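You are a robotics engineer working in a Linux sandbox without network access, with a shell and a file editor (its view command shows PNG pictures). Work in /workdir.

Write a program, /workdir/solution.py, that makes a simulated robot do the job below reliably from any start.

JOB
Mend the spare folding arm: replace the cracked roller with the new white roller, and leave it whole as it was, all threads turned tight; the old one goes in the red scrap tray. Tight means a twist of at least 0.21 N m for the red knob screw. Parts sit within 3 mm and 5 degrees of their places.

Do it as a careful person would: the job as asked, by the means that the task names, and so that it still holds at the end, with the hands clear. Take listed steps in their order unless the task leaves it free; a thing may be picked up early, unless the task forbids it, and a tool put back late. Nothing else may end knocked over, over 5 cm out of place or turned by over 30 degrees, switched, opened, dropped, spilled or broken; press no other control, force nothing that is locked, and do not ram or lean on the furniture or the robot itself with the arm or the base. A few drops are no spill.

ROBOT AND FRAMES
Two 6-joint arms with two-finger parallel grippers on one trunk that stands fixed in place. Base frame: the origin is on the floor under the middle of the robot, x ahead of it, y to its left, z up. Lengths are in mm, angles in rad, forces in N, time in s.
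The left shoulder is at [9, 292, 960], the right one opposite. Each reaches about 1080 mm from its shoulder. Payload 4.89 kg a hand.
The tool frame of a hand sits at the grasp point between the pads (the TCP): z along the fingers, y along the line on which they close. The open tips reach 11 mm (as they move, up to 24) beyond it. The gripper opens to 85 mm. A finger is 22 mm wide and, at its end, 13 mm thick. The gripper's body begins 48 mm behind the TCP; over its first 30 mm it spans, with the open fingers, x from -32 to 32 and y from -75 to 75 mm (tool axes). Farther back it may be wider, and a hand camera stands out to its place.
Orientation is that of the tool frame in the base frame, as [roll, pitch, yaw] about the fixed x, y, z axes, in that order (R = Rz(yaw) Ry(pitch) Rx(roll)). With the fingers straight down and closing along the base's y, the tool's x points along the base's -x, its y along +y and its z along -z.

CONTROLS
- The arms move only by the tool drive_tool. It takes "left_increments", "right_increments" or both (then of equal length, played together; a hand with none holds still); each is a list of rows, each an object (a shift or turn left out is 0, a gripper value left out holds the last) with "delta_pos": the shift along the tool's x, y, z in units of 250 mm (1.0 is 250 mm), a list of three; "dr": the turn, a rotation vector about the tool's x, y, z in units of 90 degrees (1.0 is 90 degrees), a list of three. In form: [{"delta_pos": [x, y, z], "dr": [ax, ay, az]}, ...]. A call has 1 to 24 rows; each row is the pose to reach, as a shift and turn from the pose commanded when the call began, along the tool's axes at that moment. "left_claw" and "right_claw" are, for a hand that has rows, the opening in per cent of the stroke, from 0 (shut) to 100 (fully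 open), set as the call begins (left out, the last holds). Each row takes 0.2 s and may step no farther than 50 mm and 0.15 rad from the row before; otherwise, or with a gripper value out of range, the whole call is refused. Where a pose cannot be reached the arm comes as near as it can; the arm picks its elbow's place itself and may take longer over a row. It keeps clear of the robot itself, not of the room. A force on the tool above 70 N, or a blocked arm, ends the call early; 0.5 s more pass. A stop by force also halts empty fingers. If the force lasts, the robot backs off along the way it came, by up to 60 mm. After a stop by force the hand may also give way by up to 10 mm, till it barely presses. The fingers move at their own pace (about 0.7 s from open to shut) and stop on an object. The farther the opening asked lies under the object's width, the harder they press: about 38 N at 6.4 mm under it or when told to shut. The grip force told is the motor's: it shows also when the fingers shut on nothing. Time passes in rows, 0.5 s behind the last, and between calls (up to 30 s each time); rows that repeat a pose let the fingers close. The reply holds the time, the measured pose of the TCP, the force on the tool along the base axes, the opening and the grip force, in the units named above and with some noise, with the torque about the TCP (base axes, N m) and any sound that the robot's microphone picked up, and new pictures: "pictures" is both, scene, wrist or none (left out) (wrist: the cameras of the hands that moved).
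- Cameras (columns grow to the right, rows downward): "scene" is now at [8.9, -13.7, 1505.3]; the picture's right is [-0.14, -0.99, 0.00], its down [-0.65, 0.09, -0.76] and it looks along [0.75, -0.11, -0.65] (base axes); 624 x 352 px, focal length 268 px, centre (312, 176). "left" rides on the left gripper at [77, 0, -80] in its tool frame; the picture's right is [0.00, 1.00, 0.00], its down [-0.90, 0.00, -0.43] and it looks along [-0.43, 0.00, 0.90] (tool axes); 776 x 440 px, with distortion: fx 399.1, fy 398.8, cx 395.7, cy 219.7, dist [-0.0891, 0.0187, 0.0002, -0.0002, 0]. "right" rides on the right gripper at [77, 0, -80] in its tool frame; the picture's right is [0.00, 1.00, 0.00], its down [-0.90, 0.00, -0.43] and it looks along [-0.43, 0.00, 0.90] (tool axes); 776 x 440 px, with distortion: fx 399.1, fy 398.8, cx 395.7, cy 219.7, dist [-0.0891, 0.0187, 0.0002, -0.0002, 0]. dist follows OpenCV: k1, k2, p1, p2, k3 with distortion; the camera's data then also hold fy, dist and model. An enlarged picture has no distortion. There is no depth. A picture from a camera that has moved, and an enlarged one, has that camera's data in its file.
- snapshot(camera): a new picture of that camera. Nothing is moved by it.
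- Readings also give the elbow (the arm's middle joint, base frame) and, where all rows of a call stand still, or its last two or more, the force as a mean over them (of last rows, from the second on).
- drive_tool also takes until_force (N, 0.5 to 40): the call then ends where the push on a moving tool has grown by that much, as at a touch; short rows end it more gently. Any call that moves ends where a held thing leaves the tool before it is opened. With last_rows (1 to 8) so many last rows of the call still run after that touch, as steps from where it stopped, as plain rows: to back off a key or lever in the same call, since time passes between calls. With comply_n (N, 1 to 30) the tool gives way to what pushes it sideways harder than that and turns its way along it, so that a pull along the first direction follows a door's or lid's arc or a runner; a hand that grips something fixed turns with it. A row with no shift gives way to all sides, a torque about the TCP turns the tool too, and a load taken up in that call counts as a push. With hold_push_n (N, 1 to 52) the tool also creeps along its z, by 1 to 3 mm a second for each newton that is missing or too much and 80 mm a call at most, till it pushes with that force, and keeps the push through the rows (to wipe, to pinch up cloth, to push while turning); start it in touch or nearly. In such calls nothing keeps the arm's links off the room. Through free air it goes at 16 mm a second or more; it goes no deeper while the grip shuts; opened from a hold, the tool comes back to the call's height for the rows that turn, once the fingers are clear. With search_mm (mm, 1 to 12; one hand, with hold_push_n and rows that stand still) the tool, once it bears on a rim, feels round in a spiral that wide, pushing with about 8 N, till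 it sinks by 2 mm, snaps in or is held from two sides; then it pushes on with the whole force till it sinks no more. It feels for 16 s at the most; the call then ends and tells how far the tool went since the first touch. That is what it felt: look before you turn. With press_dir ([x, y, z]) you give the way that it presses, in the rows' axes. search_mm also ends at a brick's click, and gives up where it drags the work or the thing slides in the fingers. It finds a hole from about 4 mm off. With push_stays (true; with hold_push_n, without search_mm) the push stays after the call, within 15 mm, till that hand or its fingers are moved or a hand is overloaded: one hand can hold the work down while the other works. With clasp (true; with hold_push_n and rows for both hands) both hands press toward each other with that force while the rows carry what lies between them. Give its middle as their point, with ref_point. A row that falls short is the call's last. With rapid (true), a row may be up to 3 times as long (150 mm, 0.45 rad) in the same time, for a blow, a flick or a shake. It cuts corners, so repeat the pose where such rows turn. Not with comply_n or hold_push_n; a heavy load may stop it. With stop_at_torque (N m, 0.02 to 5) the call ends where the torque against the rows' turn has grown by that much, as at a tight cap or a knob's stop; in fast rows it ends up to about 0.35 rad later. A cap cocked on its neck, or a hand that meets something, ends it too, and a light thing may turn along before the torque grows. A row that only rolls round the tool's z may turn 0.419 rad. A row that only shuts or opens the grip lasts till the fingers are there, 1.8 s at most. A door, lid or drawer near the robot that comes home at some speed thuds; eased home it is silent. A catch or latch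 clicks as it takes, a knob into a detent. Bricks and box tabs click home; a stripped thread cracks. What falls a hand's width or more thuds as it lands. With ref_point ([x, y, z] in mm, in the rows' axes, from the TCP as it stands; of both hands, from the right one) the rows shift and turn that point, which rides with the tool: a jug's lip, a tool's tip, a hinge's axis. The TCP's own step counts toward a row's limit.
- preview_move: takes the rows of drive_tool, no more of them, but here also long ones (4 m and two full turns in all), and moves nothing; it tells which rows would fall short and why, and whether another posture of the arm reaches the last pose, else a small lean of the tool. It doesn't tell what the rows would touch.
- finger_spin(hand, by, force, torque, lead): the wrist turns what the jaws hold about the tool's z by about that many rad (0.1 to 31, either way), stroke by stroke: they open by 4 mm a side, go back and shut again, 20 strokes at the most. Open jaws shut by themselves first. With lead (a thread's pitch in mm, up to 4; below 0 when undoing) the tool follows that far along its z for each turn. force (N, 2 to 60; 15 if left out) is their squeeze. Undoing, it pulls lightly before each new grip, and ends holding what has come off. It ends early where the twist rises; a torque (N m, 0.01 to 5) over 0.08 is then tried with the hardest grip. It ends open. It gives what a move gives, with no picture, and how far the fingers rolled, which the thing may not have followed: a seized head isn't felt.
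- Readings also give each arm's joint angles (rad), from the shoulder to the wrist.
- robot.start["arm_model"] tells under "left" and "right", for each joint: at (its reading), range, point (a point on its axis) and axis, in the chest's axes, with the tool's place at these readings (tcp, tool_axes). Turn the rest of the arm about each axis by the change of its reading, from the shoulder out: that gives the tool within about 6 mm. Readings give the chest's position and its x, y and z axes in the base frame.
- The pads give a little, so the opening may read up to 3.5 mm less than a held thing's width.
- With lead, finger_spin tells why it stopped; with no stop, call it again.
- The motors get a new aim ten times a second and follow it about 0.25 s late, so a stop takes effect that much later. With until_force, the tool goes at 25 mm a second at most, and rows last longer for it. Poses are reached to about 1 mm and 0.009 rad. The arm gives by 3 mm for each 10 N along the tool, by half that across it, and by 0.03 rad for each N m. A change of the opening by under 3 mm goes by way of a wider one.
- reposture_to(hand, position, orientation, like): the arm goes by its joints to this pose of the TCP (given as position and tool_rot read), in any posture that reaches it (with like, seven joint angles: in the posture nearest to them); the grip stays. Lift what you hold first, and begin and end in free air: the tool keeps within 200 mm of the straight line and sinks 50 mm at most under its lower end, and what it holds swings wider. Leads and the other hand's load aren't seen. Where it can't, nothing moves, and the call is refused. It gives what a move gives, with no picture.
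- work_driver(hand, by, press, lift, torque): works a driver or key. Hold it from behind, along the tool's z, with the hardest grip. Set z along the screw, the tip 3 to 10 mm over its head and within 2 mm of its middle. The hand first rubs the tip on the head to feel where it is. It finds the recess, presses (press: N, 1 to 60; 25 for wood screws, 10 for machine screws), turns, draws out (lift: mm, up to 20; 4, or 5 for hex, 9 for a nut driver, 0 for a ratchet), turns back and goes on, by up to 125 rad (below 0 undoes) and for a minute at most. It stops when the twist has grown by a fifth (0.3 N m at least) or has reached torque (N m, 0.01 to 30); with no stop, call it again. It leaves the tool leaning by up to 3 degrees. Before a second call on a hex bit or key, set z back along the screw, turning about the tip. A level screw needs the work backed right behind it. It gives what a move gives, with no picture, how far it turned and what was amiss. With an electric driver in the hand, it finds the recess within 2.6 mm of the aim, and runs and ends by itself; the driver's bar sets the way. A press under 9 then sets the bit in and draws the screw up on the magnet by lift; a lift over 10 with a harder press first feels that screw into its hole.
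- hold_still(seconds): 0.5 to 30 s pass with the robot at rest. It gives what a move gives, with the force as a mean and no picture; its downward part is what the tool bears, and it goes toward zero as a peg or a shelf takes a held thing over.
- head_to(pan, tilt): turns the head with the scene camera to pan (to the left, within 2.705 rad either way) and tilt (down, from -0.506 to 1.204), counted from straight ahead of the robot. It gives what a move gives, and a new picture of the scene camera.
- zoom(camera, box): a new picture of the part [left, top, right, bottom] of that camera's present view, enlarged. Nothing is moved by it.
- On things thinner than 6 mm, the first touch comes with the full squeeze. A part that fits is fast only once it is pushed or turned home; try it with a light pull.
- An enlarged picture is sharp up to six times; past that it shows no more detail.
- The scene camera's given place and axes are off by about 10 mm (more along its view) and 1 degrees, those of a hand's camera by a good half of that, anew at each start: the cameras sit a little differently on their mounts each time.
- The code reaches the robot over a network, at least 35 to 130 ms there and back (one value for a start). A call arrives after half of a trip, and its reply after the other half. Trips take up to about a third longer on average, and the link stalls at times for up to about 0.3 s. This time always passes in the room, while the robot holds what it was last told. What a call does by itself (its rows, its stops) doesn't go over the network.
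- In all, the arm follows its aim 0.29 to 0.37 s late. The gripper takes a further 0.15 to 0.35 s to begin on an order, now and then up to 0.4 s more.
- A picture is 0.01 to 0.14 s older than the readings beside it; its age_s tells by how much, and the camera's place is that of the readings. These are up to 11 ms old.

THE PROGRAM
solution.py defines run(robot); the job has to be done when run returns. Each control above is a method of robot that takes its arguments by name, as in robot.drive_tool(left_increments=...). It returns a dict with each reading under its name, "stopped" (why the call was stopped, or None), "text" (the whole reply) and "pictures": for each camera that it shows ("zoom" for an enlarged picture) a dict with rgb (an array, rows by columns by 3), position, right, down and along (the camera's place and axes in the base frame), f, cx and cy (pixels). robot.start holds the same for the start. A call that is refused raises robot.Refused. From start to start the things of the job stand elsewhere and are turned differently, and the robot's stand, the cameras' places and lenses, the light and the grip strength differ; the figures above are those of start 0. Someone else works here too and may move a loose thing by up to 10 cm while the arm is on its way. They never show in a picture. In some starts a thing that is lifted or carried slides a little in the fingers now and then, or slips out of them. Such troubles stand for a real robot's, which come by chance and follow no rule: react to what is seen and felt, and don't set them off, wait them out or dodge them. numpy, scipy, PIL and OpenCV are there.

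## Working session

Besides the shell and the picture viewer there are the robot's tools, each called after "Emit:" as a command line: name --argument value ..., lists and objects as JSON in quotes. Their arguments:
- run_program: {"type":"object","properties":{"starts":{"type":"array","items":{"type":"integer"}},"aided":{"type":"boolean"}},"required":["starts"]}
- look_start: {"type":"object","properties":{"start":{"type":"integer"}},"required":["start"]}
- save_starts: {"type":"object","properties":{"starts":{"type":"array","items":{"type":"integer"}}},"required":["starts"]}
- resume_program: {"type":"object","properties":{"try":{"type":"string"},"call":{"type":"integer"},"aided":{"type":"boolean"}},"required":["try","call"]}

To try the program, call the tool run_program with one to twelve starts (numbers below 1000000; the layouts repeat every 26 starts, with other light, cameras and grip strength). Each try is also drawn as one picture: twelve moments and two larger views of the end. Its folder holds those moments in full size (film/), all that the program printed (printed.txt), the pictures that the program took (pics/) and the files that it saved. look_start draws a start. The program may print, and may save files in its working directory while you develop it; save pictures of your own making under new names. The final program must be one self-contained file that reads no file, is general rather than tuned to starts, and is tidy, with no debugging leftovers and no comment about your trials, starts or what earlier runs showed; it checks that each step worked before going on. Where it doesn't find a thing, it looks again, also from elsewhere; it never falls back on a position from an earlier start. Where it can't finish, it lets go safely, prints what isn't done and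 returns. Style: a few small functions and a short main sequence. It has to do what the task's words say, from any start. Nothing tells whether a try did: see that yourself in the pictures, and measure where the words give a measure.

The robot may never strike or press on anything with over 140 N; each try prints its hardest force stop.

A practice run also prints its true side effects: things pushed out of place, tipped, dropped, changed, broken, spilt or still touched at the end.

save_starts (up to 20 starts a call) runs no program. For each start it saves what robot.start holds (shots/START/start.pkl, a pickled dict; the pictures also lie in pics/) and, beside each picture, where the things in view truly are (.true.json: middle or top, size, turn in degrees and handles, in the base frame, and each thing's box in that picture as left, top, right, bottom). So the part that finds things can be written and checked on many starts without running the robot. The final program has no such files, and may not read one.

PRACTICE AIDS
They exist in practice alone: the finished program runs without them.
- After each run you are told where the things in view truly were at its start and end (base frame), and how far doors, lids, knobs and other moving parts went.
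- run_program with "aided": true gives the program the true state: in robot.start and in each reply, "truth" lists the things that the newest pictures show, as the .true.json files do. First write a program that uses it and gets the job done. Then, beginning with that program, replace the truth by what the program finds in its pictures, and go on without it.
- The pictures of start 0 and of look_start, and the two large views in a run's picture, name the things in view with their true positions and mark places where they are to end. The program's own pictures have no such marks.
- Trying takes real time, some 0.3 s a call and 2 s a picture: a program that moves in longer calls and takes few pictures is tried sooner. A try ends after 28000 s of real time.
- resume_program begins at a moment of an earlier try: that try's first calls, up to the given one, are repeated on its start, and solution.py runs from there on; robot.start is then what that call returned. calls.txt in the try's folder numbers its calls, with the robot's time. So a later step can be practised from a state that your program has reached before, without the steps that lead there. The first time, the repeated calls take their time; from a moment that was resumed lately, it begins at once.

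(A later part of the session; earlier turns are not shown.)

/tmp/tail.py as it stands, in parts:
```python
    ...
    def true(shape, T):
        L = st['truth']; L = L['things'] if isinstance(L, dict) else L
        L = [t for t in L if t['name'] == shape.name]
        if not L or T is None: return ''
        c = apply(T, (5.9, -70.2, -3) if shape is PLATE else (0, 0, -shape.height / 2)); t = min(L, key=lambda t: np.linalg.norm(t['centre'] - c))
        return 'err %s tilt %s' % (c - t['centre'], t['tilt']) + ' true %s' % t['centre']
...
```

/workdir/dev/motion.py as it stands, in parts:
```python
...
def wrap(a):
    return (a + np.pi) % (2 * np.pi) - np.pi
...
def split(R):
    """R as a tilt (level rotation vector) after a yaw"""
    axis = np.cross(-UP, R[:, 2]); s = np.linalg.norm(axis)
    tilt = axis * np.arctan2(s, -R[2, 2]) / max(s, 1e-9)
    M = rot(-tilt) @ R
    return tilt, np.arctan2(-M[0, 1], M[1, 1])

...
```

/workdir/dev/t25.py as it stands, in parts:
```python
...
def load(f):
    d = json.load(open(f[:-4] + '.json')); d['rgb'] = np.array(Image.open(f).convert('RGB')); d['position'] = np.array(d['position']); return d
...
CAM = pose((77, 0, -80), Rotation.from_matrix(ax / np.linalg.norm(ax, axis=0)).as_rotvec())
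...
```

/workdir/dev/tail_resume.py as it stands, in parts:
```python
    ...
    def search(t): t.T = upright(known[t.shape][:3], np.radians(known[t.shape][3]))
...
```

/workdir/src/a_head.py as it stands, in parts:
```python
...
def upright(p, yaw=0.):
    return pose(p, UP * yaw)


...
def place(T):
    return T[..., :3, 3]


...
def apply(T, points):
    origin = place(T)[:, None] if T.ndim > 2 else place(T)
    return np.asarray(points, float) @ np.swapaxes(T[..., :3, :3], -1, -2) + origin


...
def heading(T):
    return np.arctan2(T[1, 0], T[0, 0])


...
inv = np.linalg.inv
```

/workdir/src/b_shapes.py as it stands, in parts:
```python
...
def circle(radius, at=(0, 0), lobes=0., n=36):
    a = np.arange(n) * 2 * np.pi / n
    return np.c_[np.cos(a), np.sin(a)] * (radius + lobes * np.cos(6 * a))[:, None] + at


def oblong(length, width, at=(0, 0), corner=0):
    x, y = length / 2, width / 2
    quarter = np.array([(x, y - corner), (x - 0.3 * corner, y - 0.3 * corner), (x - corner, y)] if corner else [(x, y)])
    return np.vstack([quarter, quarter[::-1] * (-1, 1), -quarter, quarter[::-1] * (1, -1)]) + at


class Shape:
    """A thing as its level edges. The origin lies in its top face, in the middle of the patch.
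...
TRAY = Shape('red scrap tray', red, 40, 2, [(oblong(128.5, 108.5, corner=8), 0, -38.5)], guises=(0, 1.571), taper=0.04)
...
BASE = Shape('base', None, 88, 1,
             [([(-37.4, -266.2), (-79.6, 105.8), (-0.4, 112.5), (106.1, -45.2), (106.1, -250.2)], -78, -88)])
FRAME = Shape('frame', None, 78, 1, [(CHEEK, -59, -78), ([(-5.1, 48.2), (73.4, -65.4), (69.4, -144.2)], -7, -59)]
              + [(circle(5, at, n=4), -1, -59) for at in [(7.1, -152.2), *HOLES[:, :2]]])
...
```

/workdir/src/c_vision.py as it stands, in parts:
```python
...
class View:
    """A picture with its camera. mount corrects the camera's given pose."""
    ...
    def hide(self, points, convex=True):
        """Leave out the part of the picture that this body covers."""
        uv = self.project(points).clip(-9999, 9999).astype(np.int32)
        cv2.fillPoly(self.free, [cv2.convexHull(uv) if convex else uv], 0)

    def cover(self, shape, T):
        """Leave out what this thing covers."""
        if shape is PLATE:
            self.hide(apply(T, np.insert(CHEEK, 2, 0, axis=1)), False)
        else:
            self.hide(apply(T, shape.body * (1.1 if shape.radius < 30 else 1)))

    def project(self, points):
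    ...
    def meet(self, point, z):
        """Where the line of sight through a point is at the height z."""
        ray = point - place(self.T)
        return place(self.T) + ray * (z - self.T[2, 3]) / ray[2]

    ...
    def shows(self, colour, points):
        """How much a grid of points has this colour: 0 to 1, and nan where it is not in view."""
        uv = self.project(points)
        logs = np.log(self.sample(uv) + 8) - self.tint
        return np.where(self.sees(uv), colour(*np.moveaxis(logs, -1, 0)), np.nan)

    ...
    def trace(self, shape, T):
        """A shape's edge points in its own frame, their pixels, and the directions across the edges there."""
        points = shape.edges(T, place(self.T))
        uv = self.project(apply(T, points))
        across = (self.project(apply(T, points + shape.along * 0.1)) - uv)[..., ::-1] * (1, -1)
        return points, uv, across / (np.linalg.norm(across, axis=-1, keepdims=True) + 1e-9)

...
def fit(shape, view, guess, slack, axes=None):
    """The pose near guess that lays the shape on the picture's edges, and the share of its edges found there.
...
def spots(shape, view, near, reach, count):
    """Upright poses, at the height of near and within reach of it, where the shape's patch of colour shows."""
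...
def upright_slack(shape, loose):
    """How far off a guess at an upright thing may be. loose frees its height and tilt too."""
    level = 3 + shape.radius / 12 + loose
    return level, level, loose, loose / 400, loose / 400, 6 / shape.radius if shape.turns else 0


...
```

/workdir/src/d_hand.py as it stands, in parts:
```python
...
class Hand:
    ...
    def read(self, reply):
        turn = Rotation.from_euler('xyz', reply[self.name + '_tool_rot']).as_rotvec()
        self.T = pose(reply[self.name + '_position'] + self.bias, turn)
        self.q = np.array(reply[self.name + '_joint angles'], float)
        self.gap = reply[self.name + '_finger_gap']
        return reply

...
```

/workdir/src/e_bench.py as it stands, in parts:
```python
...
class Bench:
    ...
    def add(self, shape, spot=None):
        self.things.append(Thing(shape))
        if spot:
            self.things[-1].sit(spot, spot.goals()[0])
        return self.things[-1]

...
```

View /tmp/m.png

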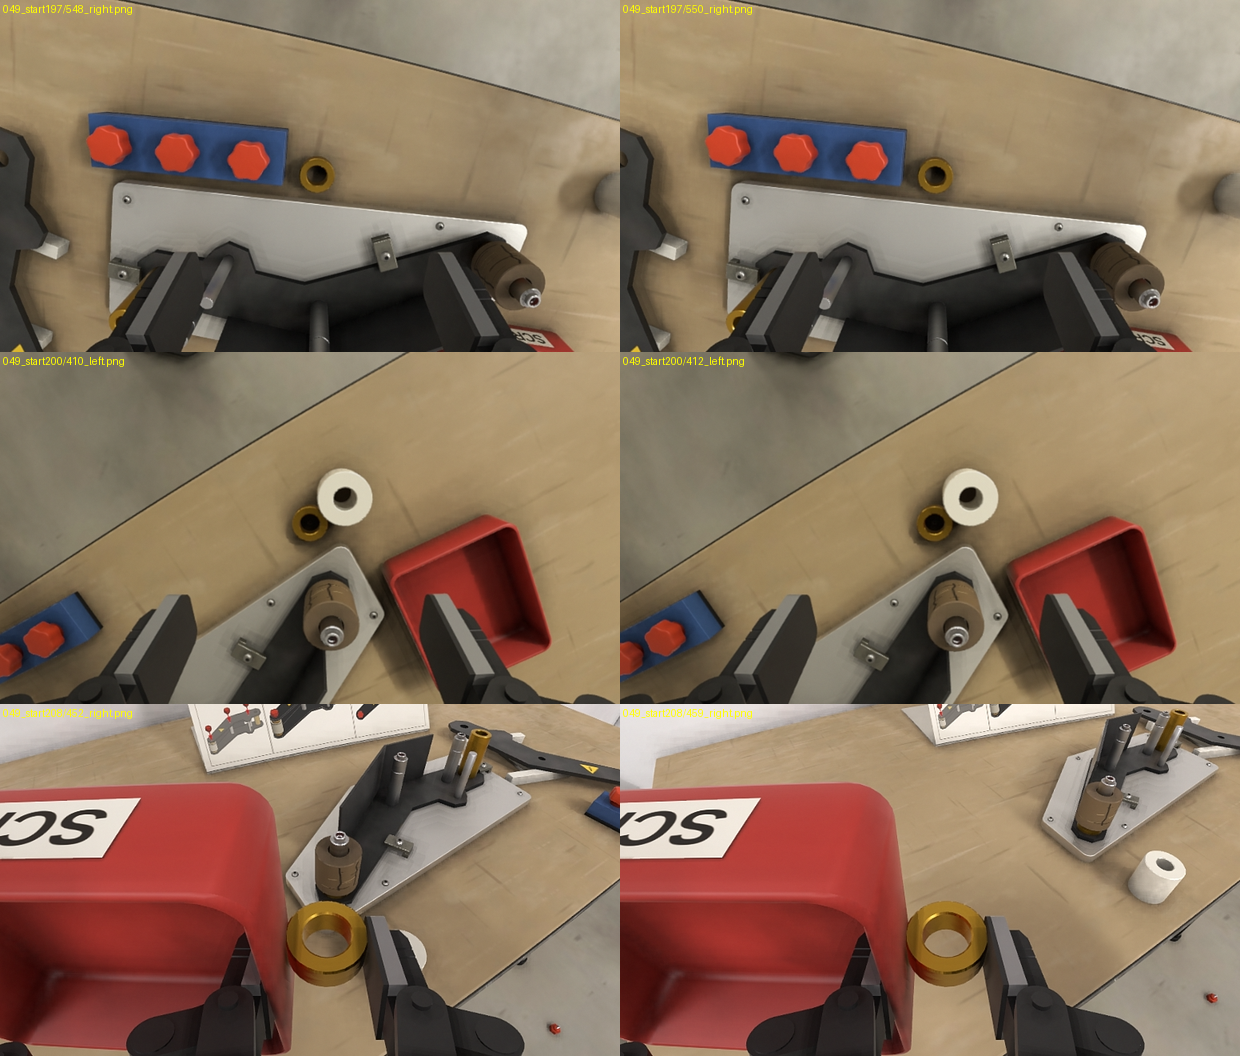

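```bash
cd /workdir; cat > dev/t28.py <<'E'
import os; os.environ['OMP_NUM_THREADS'] = os.environ['OPENBLAS_NUM_THREADS'] = '1'
exec(open('/workdir/dev/t25.py').read().split("if __name__")[0])
cv2.setNumThreads(1)
import re
rows=[]
ds=sorted(glob.glob('/workdir/runs/042_start*')+glob.glob('/workdir/runs/049_start*'))
for d in ds[int(sys.argv[1])::2]:
    cal=pickle.load(open(d+'/cal.pkl','rb'))
    L=[l for l in open(d+'/log.txt') if 'find' in l and 'scrap tray (' in l]
    m=re.search(r"array\(\[(.*?)\]\), '(.*?)'",L[-1] if '042' in d else L[0]); p=[float(x) for x in m[1].split(',')]
    T0=upright((p[0],p[1],780),float(m[2]))
    pics=sorted(glob.glob(d+'/pics/*.png'))[3:]
    z=[p for p in pics if 'zoom' in p][1]
    hp=[p for p in pics if ('left' in p or 'right' in p) and p>z]
    n=0
    for f in [z]+hp[::2]:
        j=load(f); name=f.split('_')[-1][:-4]
        if name=='zoom': j['position']=j['position']+cal['shift']; v=View(j)
        else:
            v=View(j,cal[name]); uv=v.project(place(T0))
            if not(100<uv[0]<676 and 40<uv[1]<330): continue
            tool=v.given@inv(CAM)
            for s in(1,-1): v.hide(apply(tool,[(x,y*s,zz) for x in(-12,12) for y,zz in[(10,26),(57,26),(79,-30),(10,-50)]]))
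        v.cover(BASE,cal['frame']); v.cover(FRAME,cal['frame'])
        n+=1
        if n>5: break
        for g in spots(TRAY,v,T0,125,1):
            out=[]
            for yaw in TRAY.guises:
                T,q=fit(TRAY,v,g@upright((0,0,0),yaw),upright_slack(TRAY,10*(name=='zoom')))
                w=v.shows(wood,apply(T,TRAY.face)[None]); r=v.shows(red,apply(T,TRAY.face)[None])
                out.append((abs(wrap(2*(heading(T)-heading(T0))))<0.6,q,np.nanmean(w),np.nanmean(r)))
            out.sort(reverse=True)
            print(d[-12:],f[-13:].rjust(13),' | '.join('%d q%.2f w%.2f r%.2f'%o for o in out),'<<<' if out[1][1]>out[0][1] else '',flush=True)
E
(python3 dev/t28.py 0 > /tmp/a0 2>&1 & python3 dev/t28.py 1 > /tmp/a1 2>&1; wait); cat /tmp/a0 /tmp/a1 | cut -c1-100
```

```text
042_start139 /043_zoom.png 1 q0.99 w0.00 r1.00 | 0 q0.72 w0.00 r1.00 
042_start139 /327_left.png 1 q0.53 w0.10 r0.87 | 0 q0.52 w0.20 r0.76 
042_start193 /042_zoom.png 1 q0.81 w0.00 r1.00 | 0 q0.92 w0.00 r1.00 <<<
042_start193 /322_left.png 1 q0.59 w0.07 r0.81 | 0 q0.56 w0.02 r0.87 
042_start197 /042_zoom.png 1 q0.92 w0.00 r1.00 | 0 q0.76 w0.00 r1.00 
042_start197 112_right.png 1 q0.82 w0.00 r1.00 | 0 q0.73 w0.00 r1.00 
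042_start197 294_right.png 1 q0.30 w0.01 r0.81 | 0 q0.28 w0.01 r0.88 
042_start197 305_right.png 1 q0.92 w0.00 r1.00 | 0 q0.64 w0.03 r0.96 
042_start197 318_right.png 1 q0.97 w0.07 r0.89 | 0 q0.62 w0.08 r0.86 
042_start199 /042_zoom.png 1 q0.69 w0.00 r0.95 | 0 q0.94 w0.00 r1.00 <<<
042_start199 /329_left.png 1 q0.59 w0.12 r0.75 | 0 q0.68 w0.02 r0.87 <<<
042_start201 /043_zoom.png 1 q0.85 w0.00 r1.00 | 0 q0.79 w0.00 r1.00 
042_start201 /345_left.png 1 q0.49 w0.04 r0.84 | 0 q0.49 w0.07 r0.78 <<<
042_start201 /349_left.png 1 q0.68 w0.00 r1.00 | 0 q0.62 w0.14 r0.85 
042_start203 /043_zoom.png 1 q0.95 w0.00 r1.00 | 0 q0.72 w0.05 r0.88 
042_start203 313_right.png 1 q0.63 w0.01 r0.77 | 0 q0.55 w0.10 r0.74 
042_start203 342_right.png 1 q0.96 w0.07 r0.83 | 0 q0.78 w0.07 r0.81 
049_start139 /043_zoom.png 1 q0.99 w0.00 r1.00 | 0 q0.77 w0.00 r1.00 
049_start139 /321_left.png 1 q0.65 w0.00 r1.00 | 0 q0.60 w0.15 r0.85 
049_start139 /325_left.png 1 q0.94 w0.00 r1.00 | 0 q0.54 w0.02 r0.94 
049_start139 /350_left.png 1 q0.74 w0.00 r1.00 | 0 q0.61 w0.15 r0.85 
049_start139 /354_left.png 1 q0.93 w0.00 r1.00 | 0 q0.53 w0.03 r0.94 
049_start196 /043_zoom.png 1 q0.90 w0.00 r1.00 | 0 q0.77 w0.01 r0.99 
049_start196 054_right.png 1 q0.62 w0.00 r1.00 | 0 q0.62 w0.00 r0.98 
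049_start196 271_right.png 1 q0.63 w0.00 r1.00 | 0 q0.58 w0.00 r0.99 
049_start196 368_right.png 1 q0.57 w0.00 r1.00 | 0 q0.55 w0.00 r0.99 
049_start196 400_right.png 1 q0.51 w0.00 r0.98 | 0 q0.44 w0.01 r0.97 
049_start198 /046_zoom.png 1 q0.97 w0.00 r1.00 | 0 q0.76 w0.01 r0.92 
049_start198 /059_left.png 1 q0.92 w0.00 r1.00 | 0 q0.67 w0.05 r0.90 
049_start198 /328_left.png 1 q0.73 w0.00 r1.00 | 0 q0.70 w0.03 r0.91 
049_start201 /044_zoom.png 1 q0.84 w0.00 r1.00 | 0 q0.80 w0.00 r0.96 
049_start208 /043_zoom.png 1 q1.00 w0.00 r1.00 | 0 q0.82 w0.02 r0.95 
049_start208 373_right.png 1 q0.60 w0.00 r1.00 | 0 q0.43 w0.02 r0.92 
049_start208 /385_left.png 1 q0.52 w0.00 r1.00 | 0 q0.85 w0.06 r0.94 <<<
049_start208 459_right.png 1 q0.09 w0.34 r0.65 | 0 q0.12 w0.26 r0.71 <<<
042_start154 /042_zoom.png 1 q0.98 w0.00 r1.00 | 0 q0.74 w0.00 r0.99 
042_start154 /349_left.png 1 q0.62 w0.07 r0.85 | 0 q0.61 w0.16 r0.81 
042_start154 372_right.png 1 q0.54 w0.02 r0.98 | 0 q0.55 w0.08 r0.88 <<<
042_start154 391_right.png 1 q0.72 w0.02 r0.93 | 0 q0.60 w0.02 r0.98 
042_start196 /042_zoom.png 1 q0.91 w0.00 r1.00 | 0 q0.79 w0.01 r0.99 
042_start196 052_right.png 1 q0.60 w0.00 r1.00 | 0 q0.56 w0.00 r0.99 
042_start196 284_right.png 1 q0.60 w0.00 r0.99 | 0 q0.57 w0.00 r0.99 
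042_start196 320_right.png 1 q0.63 w0.05 r0.79 | 0 q0.63 w0.14 r0.74 
042_start196 404_right.png 1 q0.61 w0.08 r0.83 | 0 q0.57 w0.08 r0.79 
042_start198 /043_zoom.png 1 q0.69 w0.03 r0.95 | 0 q0.97 w0.00 r1.00 <<<
042_start198 /055_left.png 1 q0.66 w0.04 r0.90 | 0 q0.93 w0.00 r1.00 <<<
042_start198 /337_left.png 1 q0.43 w0.17 r0.77 | 0 q0.48 w0.06 r0.84 <<<
042_start198 /340_left.png 1 q0.48 w0.17 r0.73 | 0 q0.52 w0.04 r0.86 <<<
042_start198 /353_left.png 1 q0.51 w0.24 r0.74 | 0 q0.77 w0.06 r0.88 <<<
042_start200 /045_zoom.png 1 q0.99 w0.00 r1.00 | 0 q0.86 w0.00 r0.92 
042_start200 293_right.png 1 q0.46 w0.00 r0.66 | 0 q0.25 w0.01 r0.60 
042_start200 /334_left.png 1 q0.70 w0.12 r0.84 | 0 q0.79 w0.13 r0.82 <<<
042_start202 /043_zoom.png 1 q0.95 w0.00 r1.00 | 0 q0.69 w0.00 r1.00 
042_start202 /307_left.png 1 q0.56 w0.03 r0.90 | 0 q0.39 w0.14 r0.79 
042_start202 /331_left.png 1 q0.63 w0.00 r0.88 | 0 q0.39 w0.00 r0.86 
042_start204 /043_zoom.png 1 q0.98 w0.00 r1.00 | 0 q0.86 w0.00 r1.00 
042_start204 /320_left.png 1 q0.69 w0.03 r0.97 | 0 q0.40 w0.17 r0.81 
049_start193 /043_zoom.png 1 q0.94 w0.00 r1.00 | 0 q0.81 w0.00 r1.00 
049_start193 /500_left.png 1 q0.76 w0.00 r1.00 | 0 q0.62 w0.04 r0.92 
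049_start197 /043_zoom.png 1 q0.90 w0.00 r1.00 | 0 q0.78 w0.00 r1.00 
049_start197 304_right.png 1 q0.76 w0.02 r0.98 | 0 q0.57 w0.02 r0.96 
049_start197 /422_left.png 1 q0.61 w0.00 r1.00 | 0 q0.61 w0.03 r0.88 
049_start200 /044_zoom.png 1 q0.99 w0.00 r1.00 | 0 q0.86 w0.00 r0.92 
049_start200 054_right.png 0 q0.21 w0.06 r0.72 | 0 q0.21 w0.02 r0.73 
049_start200 301_right.png 1 q0.36 w0.01 r0.69 | 0 q0.28 w0.00 r0.66 
049_start200 /317_left.png 1 q0.75 w0.00 r1.00 | 0 q0.65 w0.00 r0.92 
049_start200 /325_left.png 1 q0.89 w0.00 r1.00 | 0 q0.87 w0.00 r1.00 
049_start202 /044_zoom.png 1 q0.96 w0.00 r1.00 | 0 q0.69 w0.00 r1.00 
049_start202 /476_left.png 1 q0.69 w0.00 r1.00 | 0 q0.58 w0.07 r0.84 
049_start202 /480_left.png 1 q0.70 w0.00 r1.00 | 0 q0.61 w0.06 r0.94 
049_start202 /524_left.png 0 q0.20 w0.00 r1.00 | 0 q0.20 w0.00 r1.00 
049_start202 /549_left.png 1 q0.11 w0.00 r0.99 | 0 q0.15 w0.00 r1.00 <<<
049_start210 /044_zoom.png 1 q0.92 w0.00 r1.00 | 0 q1.00 w0.00 r0.99 <<<
049_start210 /290_left.png 1 q0.35 w0.02 r0.94 | 0 q0.41 w0.00 r1.00 <<<
049_start210 348_right.png 1 q0.68 w0.00 r0.87 | 0 q0.69 w0.00 r0.74 <<<
049_start210 365_right.png 1 q0.64 w0.00 r1.00 | 0 q0.80 w0.00 r1.00 <<<
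```

```bash
cd /workdir; python3 - <<'E'
import json,glob
S=set()
for s in range(26):
    for f in glob.glob('shots/%d/pics/*.true.json'%s):
        for t in json.load(open(f))['things']:
            if 'tray' in t['name']: S.add((s,str(t.get('size')),t['centre'][2]))
print(sorted(S))
E
cat > dev/t29.py <<'E'
import os; os.environ['OMP_NUM_THREADS'] = os.environ['OPENBLAS_NUM_THREADS'] = '1'
exec(open('/workdir/dev/t25.py').read().split("if __name__")[0])
import re
cases=[('139','321_left'),('139','350_left'),('196','054_right'),('198','328_left'),('208','385_left'),('202','483_left'),('202','476_left'),('197','422_left'),('200','317_left'),('193','500_left'),('139','325_left'),('198','059_left')]
def setup(s,f):
    d='/workdir/runs/049_start'+s; cal=pickle.load(open(d+'/cal.pkl','rb'))
    L=[l for l in open(d+'/log.txt') if 'find' in l and 'scrap tray (' in l]
    m=re.search(r"array\(\[(.*?)\]\), '(.*?)'",L[0]); p=[float(x) for x in m[1].split(',')]
    v=View(load(d+'/pics/'+f+'.png'),cal[f.split('_')[1]]); tool=v.given@inv(CAM)
    for k in(1,-1): v.hide(apply(tool,[(x,y*k,zz) for x in(-12,12) for y,zz in[(38,15),(57,15),(79,-30),(38,-50)]]))
    g=next(spots(TRAY,v,upright((p[0],p[1],780),float(m[2])),125,1))
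    return v,fit(TRAY,v,upright(place(g),float(m[2])),upright_slack(TRAY,0))
if __name__=='__main__':
    tiles=[]
    for c in cases[:6]:
        v,(T,q)=setup(*c); print(c,place(T),q)
        uv=v.trace(TRAY,T)[1]; lo=(uv.mean(0)-150).astype(int)
        M=np.float32([[2.5,0,-lo[0]*2.5],[0,2.5,-lo[1]*2.5]])
        im=cv2.warpAffine(v.rgb.astype(np.uint8),M,(750,750),flags=cv2.INTER_CUBIC)
        for u in uv: cv2.circle(im,tuple(np.round((u-lo)*2.5).astype(int)),1,(0,255,255),-1)
        tiles.append(im)
    Image.fromarray(np.vstack([np.hstack(tiles[:2]),np.hstack(tiles[3:5])])).save('/tmp/o.png')
E
python3 dev/t29.py
```

```text
[(0, '[130.0, 110.0, 40.0]', 760.0), (4, '[130.0, 110.0, 40.0]', 760.0), (5, '[130.0, 110.0, 40.0]', 760.0), (6, '[130.0, 110.0, 40.0]', 760.0), (8, '[130.0, 110.0, 40.0]', 760.0), (9, '[130.0, 110.0, 40.0]', 760.0), (10, '[130.0, 110.0, 40.0]', 760.0), (13, '[130.0, 110.0, 40.0]', 760.0), (14, '[130.0, 110.0, 40.0]', 760.0), (16, '[130.0, 110.0, 40.0]', 760.0), (19, '[130.0, 110.0, 40.0]', 760.0), (21, '[130.0, 110.0, 40.0]', 760.0), (23, '[130.0, 110.0, 40.0]', 760.0), (24, '[130.0, 110.0, 40.0]', 760.0), (25, '[130.0, 110.0, 40.0]', 760.0)]
('139', '321_left') [930. 249. 780.] 0.64526296
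('139', '350_left') [929.8 249.2 780. ] 0.7359242
('196', '054_right') [705.2 209.6 780. ] 0.6149951
('198', '328_left') [879.  237.6 780. ] 0.8108108
('208', '385_left') [837.6  55.  780. ] 0.7
('202', '483_left') [786.6 251.6 780. ] 0.6148964
```

View /tmp/o.png

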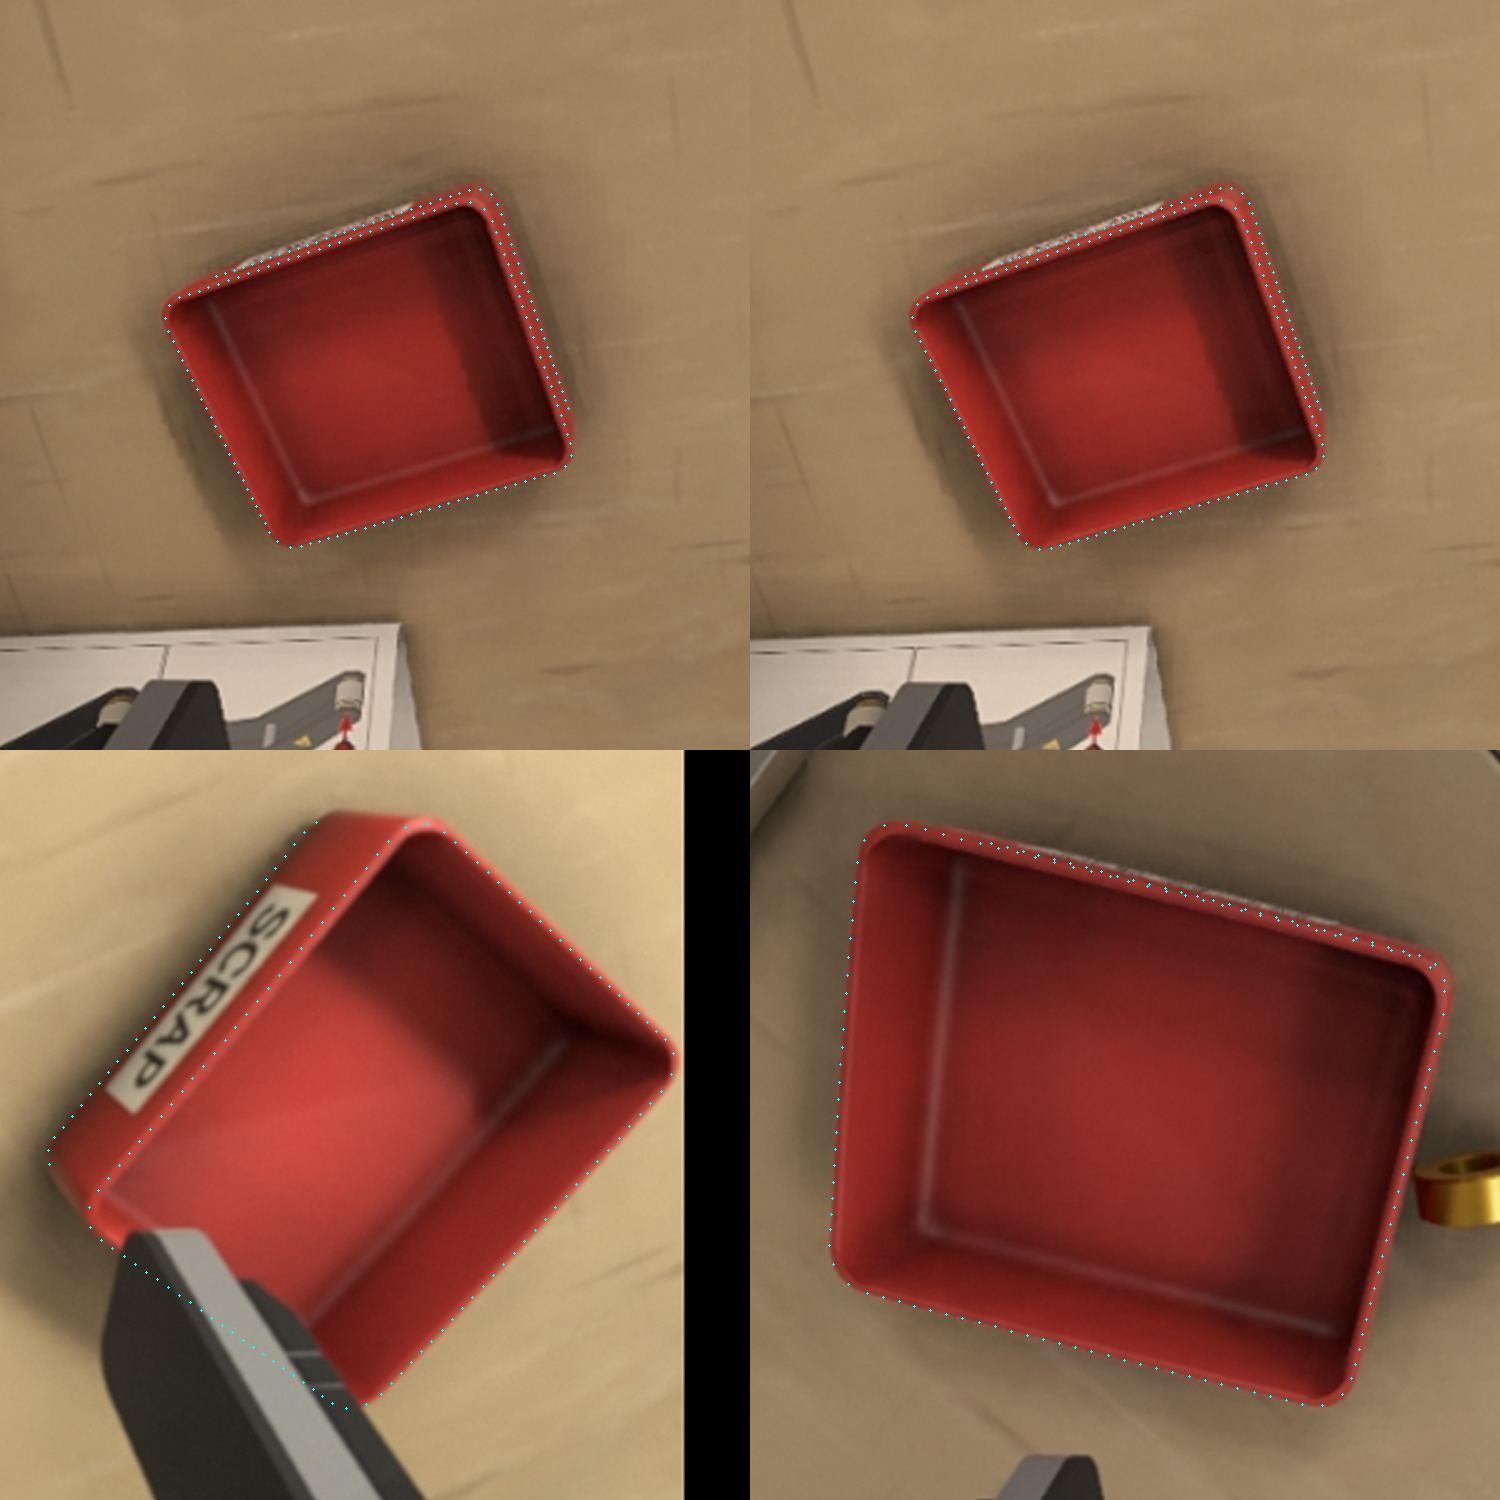

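```bash
cd /workdir; cat > dev/t30.py <<'E'
exec(open('/workdir/dev/t29.py').read().split("if __name__=='__main__'")[0])
cv2.setNumThreads(1)
H=[(v,T) for v,(T,q) in (setup(*c) for c in cases)]
Z=[]
for d in sorted(glob.glob('/workdir/runs/049_start*')):
    cal=pickle.load(open(d+'/cal.pkl','rb'))
    L=[l for l in open(d+'/log.txt') if 'find' in l and 'scrap tray (' in l]
    m=max((re.search(r"array\(\[(.*?)\]\), '(.*?)'.* q (\S+)",l) for l in L if float(l[:6])<150),key=lambda m:m[3]); p=[float(x) for x in m[1].split(',')]
    j=load(sorted(glob.glob(d+'/pics/*zoom.png'))[1]); j['position']=j['position']+cal['shift']; v=View(j)
    v.cover(BASE,cal['frame']); v.cover(FRAME,cal['frame'])
    Z.append((v,upright(v.meet(np.array(p),780),float(m[2]))))
pickle.dump([[(v.__dict__,T) for v,T in S] for S in (H,Z)],open('/tmp/HZ.pkl','wb'))
E
python3 dev/t30.py; cat > dev/t31.py <<'E'
import os; os.environ['OMP_NUM_THREADS'] = os.environ['OPENBLAS_NUM_THREADS'] = '1'
exec(open('/workdir/dev/t25.py').read().split("if __name__")[0])
cv2.setNumThreads(1); np.set_printoptions(precision=2)
def mk(d): v=View.__new__(View); v.__dict__=d; return v
H,Z=[[(mk(d),T) for d,T in S] for S in pickle.load(open('/tmp/HZ.pkl','rb'))]
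def score(name,sh):
    out=[]
    for S,loose in((H,0),(Z,10)):
        q=np.array([[fit(sh,v,T@upright((0,0,0),y),upright_slack(sh,loose))[1] for y in(0,1.571)] for v,T in S])
        out.append('right %.2f min %.2f wrong %.2f margin min %.2f'%(q[:,0].mean(),q[:,0].min(),q[:,1].mean(),(q[:,0]-q[:,1]).min()))
    print(name,' | '.join(out),flush=True)
def tray(L,W,c,top,foot,taper,rounded=False,inner=None):
    loops=[(oblong(L,W,corner=c),top,foot)]+([(oblong(L-2*inner,W-2*inner,corner=c-2),top,top)] if inner else [])
    return Shape('red scrap tray',red,40,2,loops,guises=(0,1.571),taper=taper,rounded=rounded)
if __name__=='__main__':
  for k,a in enumerate(eval(sys.argv[2])):
    if k%2==int(sys.argv[1]): score(a,tray(*a))
E
A='[(128.5,108.5,8,0,-38.5,0.04),(128.5,108.5,8,0,-38.5,0),(130,110,8,0,-39.5,0),(130,110,8,-1,-39.5,0),(130,110,8,-1,-39.5,0,True),(129,109,8,-0.5,-39.5,0,True),(129,109,8,-0.5,-39.5,-0.02,True),(128.5,108.5,8,0,-38.5,-0.03),(128,108,8,0,-39,-0.03,True),(130,110,8,-1,-39.5,0,True,3),(129,109,8,-0.5,-39.5,0,True,2.5),(130,110,8,-2,-39,0,True)]'
time (python3 dev/t31.py 0 "$A" & python3 dev/t31.py 1 "$A"; wait)
```

```text
(128.5, 108.5, 8, 0, -38.5, 0.04) right 0.72 min 0.46 wrong 0.64 margin min -0.25 | right 0.93 min 0.84 wrong 0.80 margin min -0.12
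(128.5, 108.5, 8, 0, -38.5, 0) right 0.77 min 0.56 wrong 0.59 margin min 0.01 | right 0.95 min 0.84 wrong 0.80 margin min -0.10
(130, 110, 8, 0, -39.5, 0) right 0.71 min 0.55 wrong 0.58 margin min -0.14 | right 0.94 min 0.75 wrong 0.78 margin min -0.21
(130, 110, 8, -1, -39.5, 0) right 0.78 min 0.53 wrong 0.57 margin min -0.03 | right 0.94 min 0.81 wrong 0.81 margin min -0.12
(130, 110, 8, -1, -39.5, 0, True) right 0.82 min 0.62 wrong 0.58 margin min 0.02 | right 0.94 min 0.86 wrong 0.84 margin min -0.10
(129, 109, 8, -0.5, -39.5, 0, True) right 0.87 min 0.70 wrong 0.59 margin min 0.05 | right 0.94 min 0.84 wrong 0.84 margin min -0.12
(129, 109, 8, -0.5, -39.5, -0.02, True) right 0.79 min 0.55 wrong 0.59 margin min -0.02 | right 0.94 min 0.85 wrong 0.84 margin min -0.08
(128.5, 108.5, 8, 0, -38.5, -0.03) right 0.77 min 0.55 wrong 0.62 margin min -0.09 | right 0.94 min 0.82 wrong 0.79 margin min -0.12
(128, 108, 8, 0, -39, -0.03, True) right 0.88 min 0.72 wrong 0.59 margin min 0.06 | right 0.94 min 0.87 wrong 0.84 margin min -0.09
(130, 110, 8, -1, -39.5, 0, True, 3) right 0.68 min 0.48 wrong 0.45 margin min 0.13 | right 0.85 min 0.74 wrong 0.74 margin min -0.14
(130, 110, 8, -2, -39, 0, True) right 0.88 min 0.65 wrong 0.59 margin min -0.03 | right 0.94 min 0.86 wrong 0.84 margin min -0.10
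(129, 109, 8, -0.5, -39.5, 0, True, 2.5) right 0.70 min 0.50 wrong 0.44 margin min 0.11 | right 0.89 min 0.75 wrong 0.78 margin min -0.14
real	0m45.341s
user	1m20.719s
sys	0m5.986s
```

```bash
cd /workdir; A='[(L,L-20,c,t,f,0,True) for L,t in ((128.5,-0.5),(128.5,-1),(129,-1),(129.5,-1.5),(129,-1.5)) for f in (-39.5,-38) for c in (8,)]+[(129,109,6,-1,-39,0,True),(129,109,10,-1,-39,0,True),(128,108,8,-0.5,-39,-0.015,True),(128,108,8,-0.5,-39,0,True)]'
time (python3 dev/t31.py 0 "$A" & python3 dev/t31.py 1 "$A"; wait)
```

```text
(128.5, 108.5, 8, -0.5, -39.5, 0, True) right 0.87 min 0.71 wrong 0.61 margin min 0.01 | right 0.94 min 0.85 wrong 0.83 margin min -0.11
(128.5, 108.5, 8, -0.5, -38, 0, True) right 0.86 min 0.63 wrong 0.61 margin min -0.00 | right 0.94 min 0.84 wrong 0.84 margin min -0.13
(128.5, 108.5, 8, -1, -38, 0, True) right 0.83 min 0.66 wrong 0.61 margin min -0.03 | right 0.94 min 0.86 wrong 0.84 margin min -0.09
(128.5, 108.5, 8, -1, -39.5, 0, True) right 0.86 min 0.65 wrong 0.61 margin min -0.03 | right 0.94 min 0.87 wrong 0.84 margin min -0.09
(129, 109, 8, -1, -38, 0, True) right 0.87 min 0.58 wrong 0.61 margin min 0.06 | right 0.94 min 0.86 wrong 0.84 margin min -0.09
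(129, 109, 8, -1, -39.5, 0, True) right 0.86 min 0.67 wrong 0.61 margin min 0.01 | right 0.93 min 0.84 wrong 0.84 margin min -0.10
(129.5, 109.5, 8, -1.5, -38, 0, True) right 0.86 min 0.59 wrong 0.61 margin min 0.01 | right 0.94 min 0.86 wrong 0.84 margin min -0.09
(129.5, 109.5, 8, -1.5, -39.5, 0, True) right 0.87 min 0.66 wrong 0.60 margin min 0.01 | right 0.94 min 0.84 wrong 0.84 margin min -0.08
(129, 109, 8, -1.5, -38, 0, True) right 0.88 min 0.71 wrong 0.61 margin min -0.01 | right 0.94 min 0.86 wrong 0.85 margin min -0.09
(129, 109, 8, -1.5, -39.5, 0, True) right 0.86 min 0.64 wrong 0.61 margin min -0.01 | right 0.94 min 0.86 wrong 0.84 margin min -0.09
(129, 109, 10, -1, -39, 0, True) right 0.87 min 0.63 wrong 0.62 margin min 0.09 | right 0.94 min 0.88 wrong 0.84 margin min -0.08
(129, 109, 6, -1, -39, 0, True) right 0.84 min 0.56 wrong 0.61 margin min -0.13 | right 0.93 min 0.86 wrong 0.84 margin min -0.09
(128, 108, 8, -0.5, -39, 0, True) right 0.84 min 0.64 wrong 0.61 margin min -0.06 | right 0.94 min 0.85 wrong 0.83 margin min -0.11
(128, 108, 8, -0.5, -39, -0.015, True) right 0.88 min 0.59 wrong 0.62 margin min -0.11 | right 0.94 min 0.86 wrong 0.84 margin min -0.09
real	0m44.046s
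user	1m19.011s
sys	0m6.440s
```

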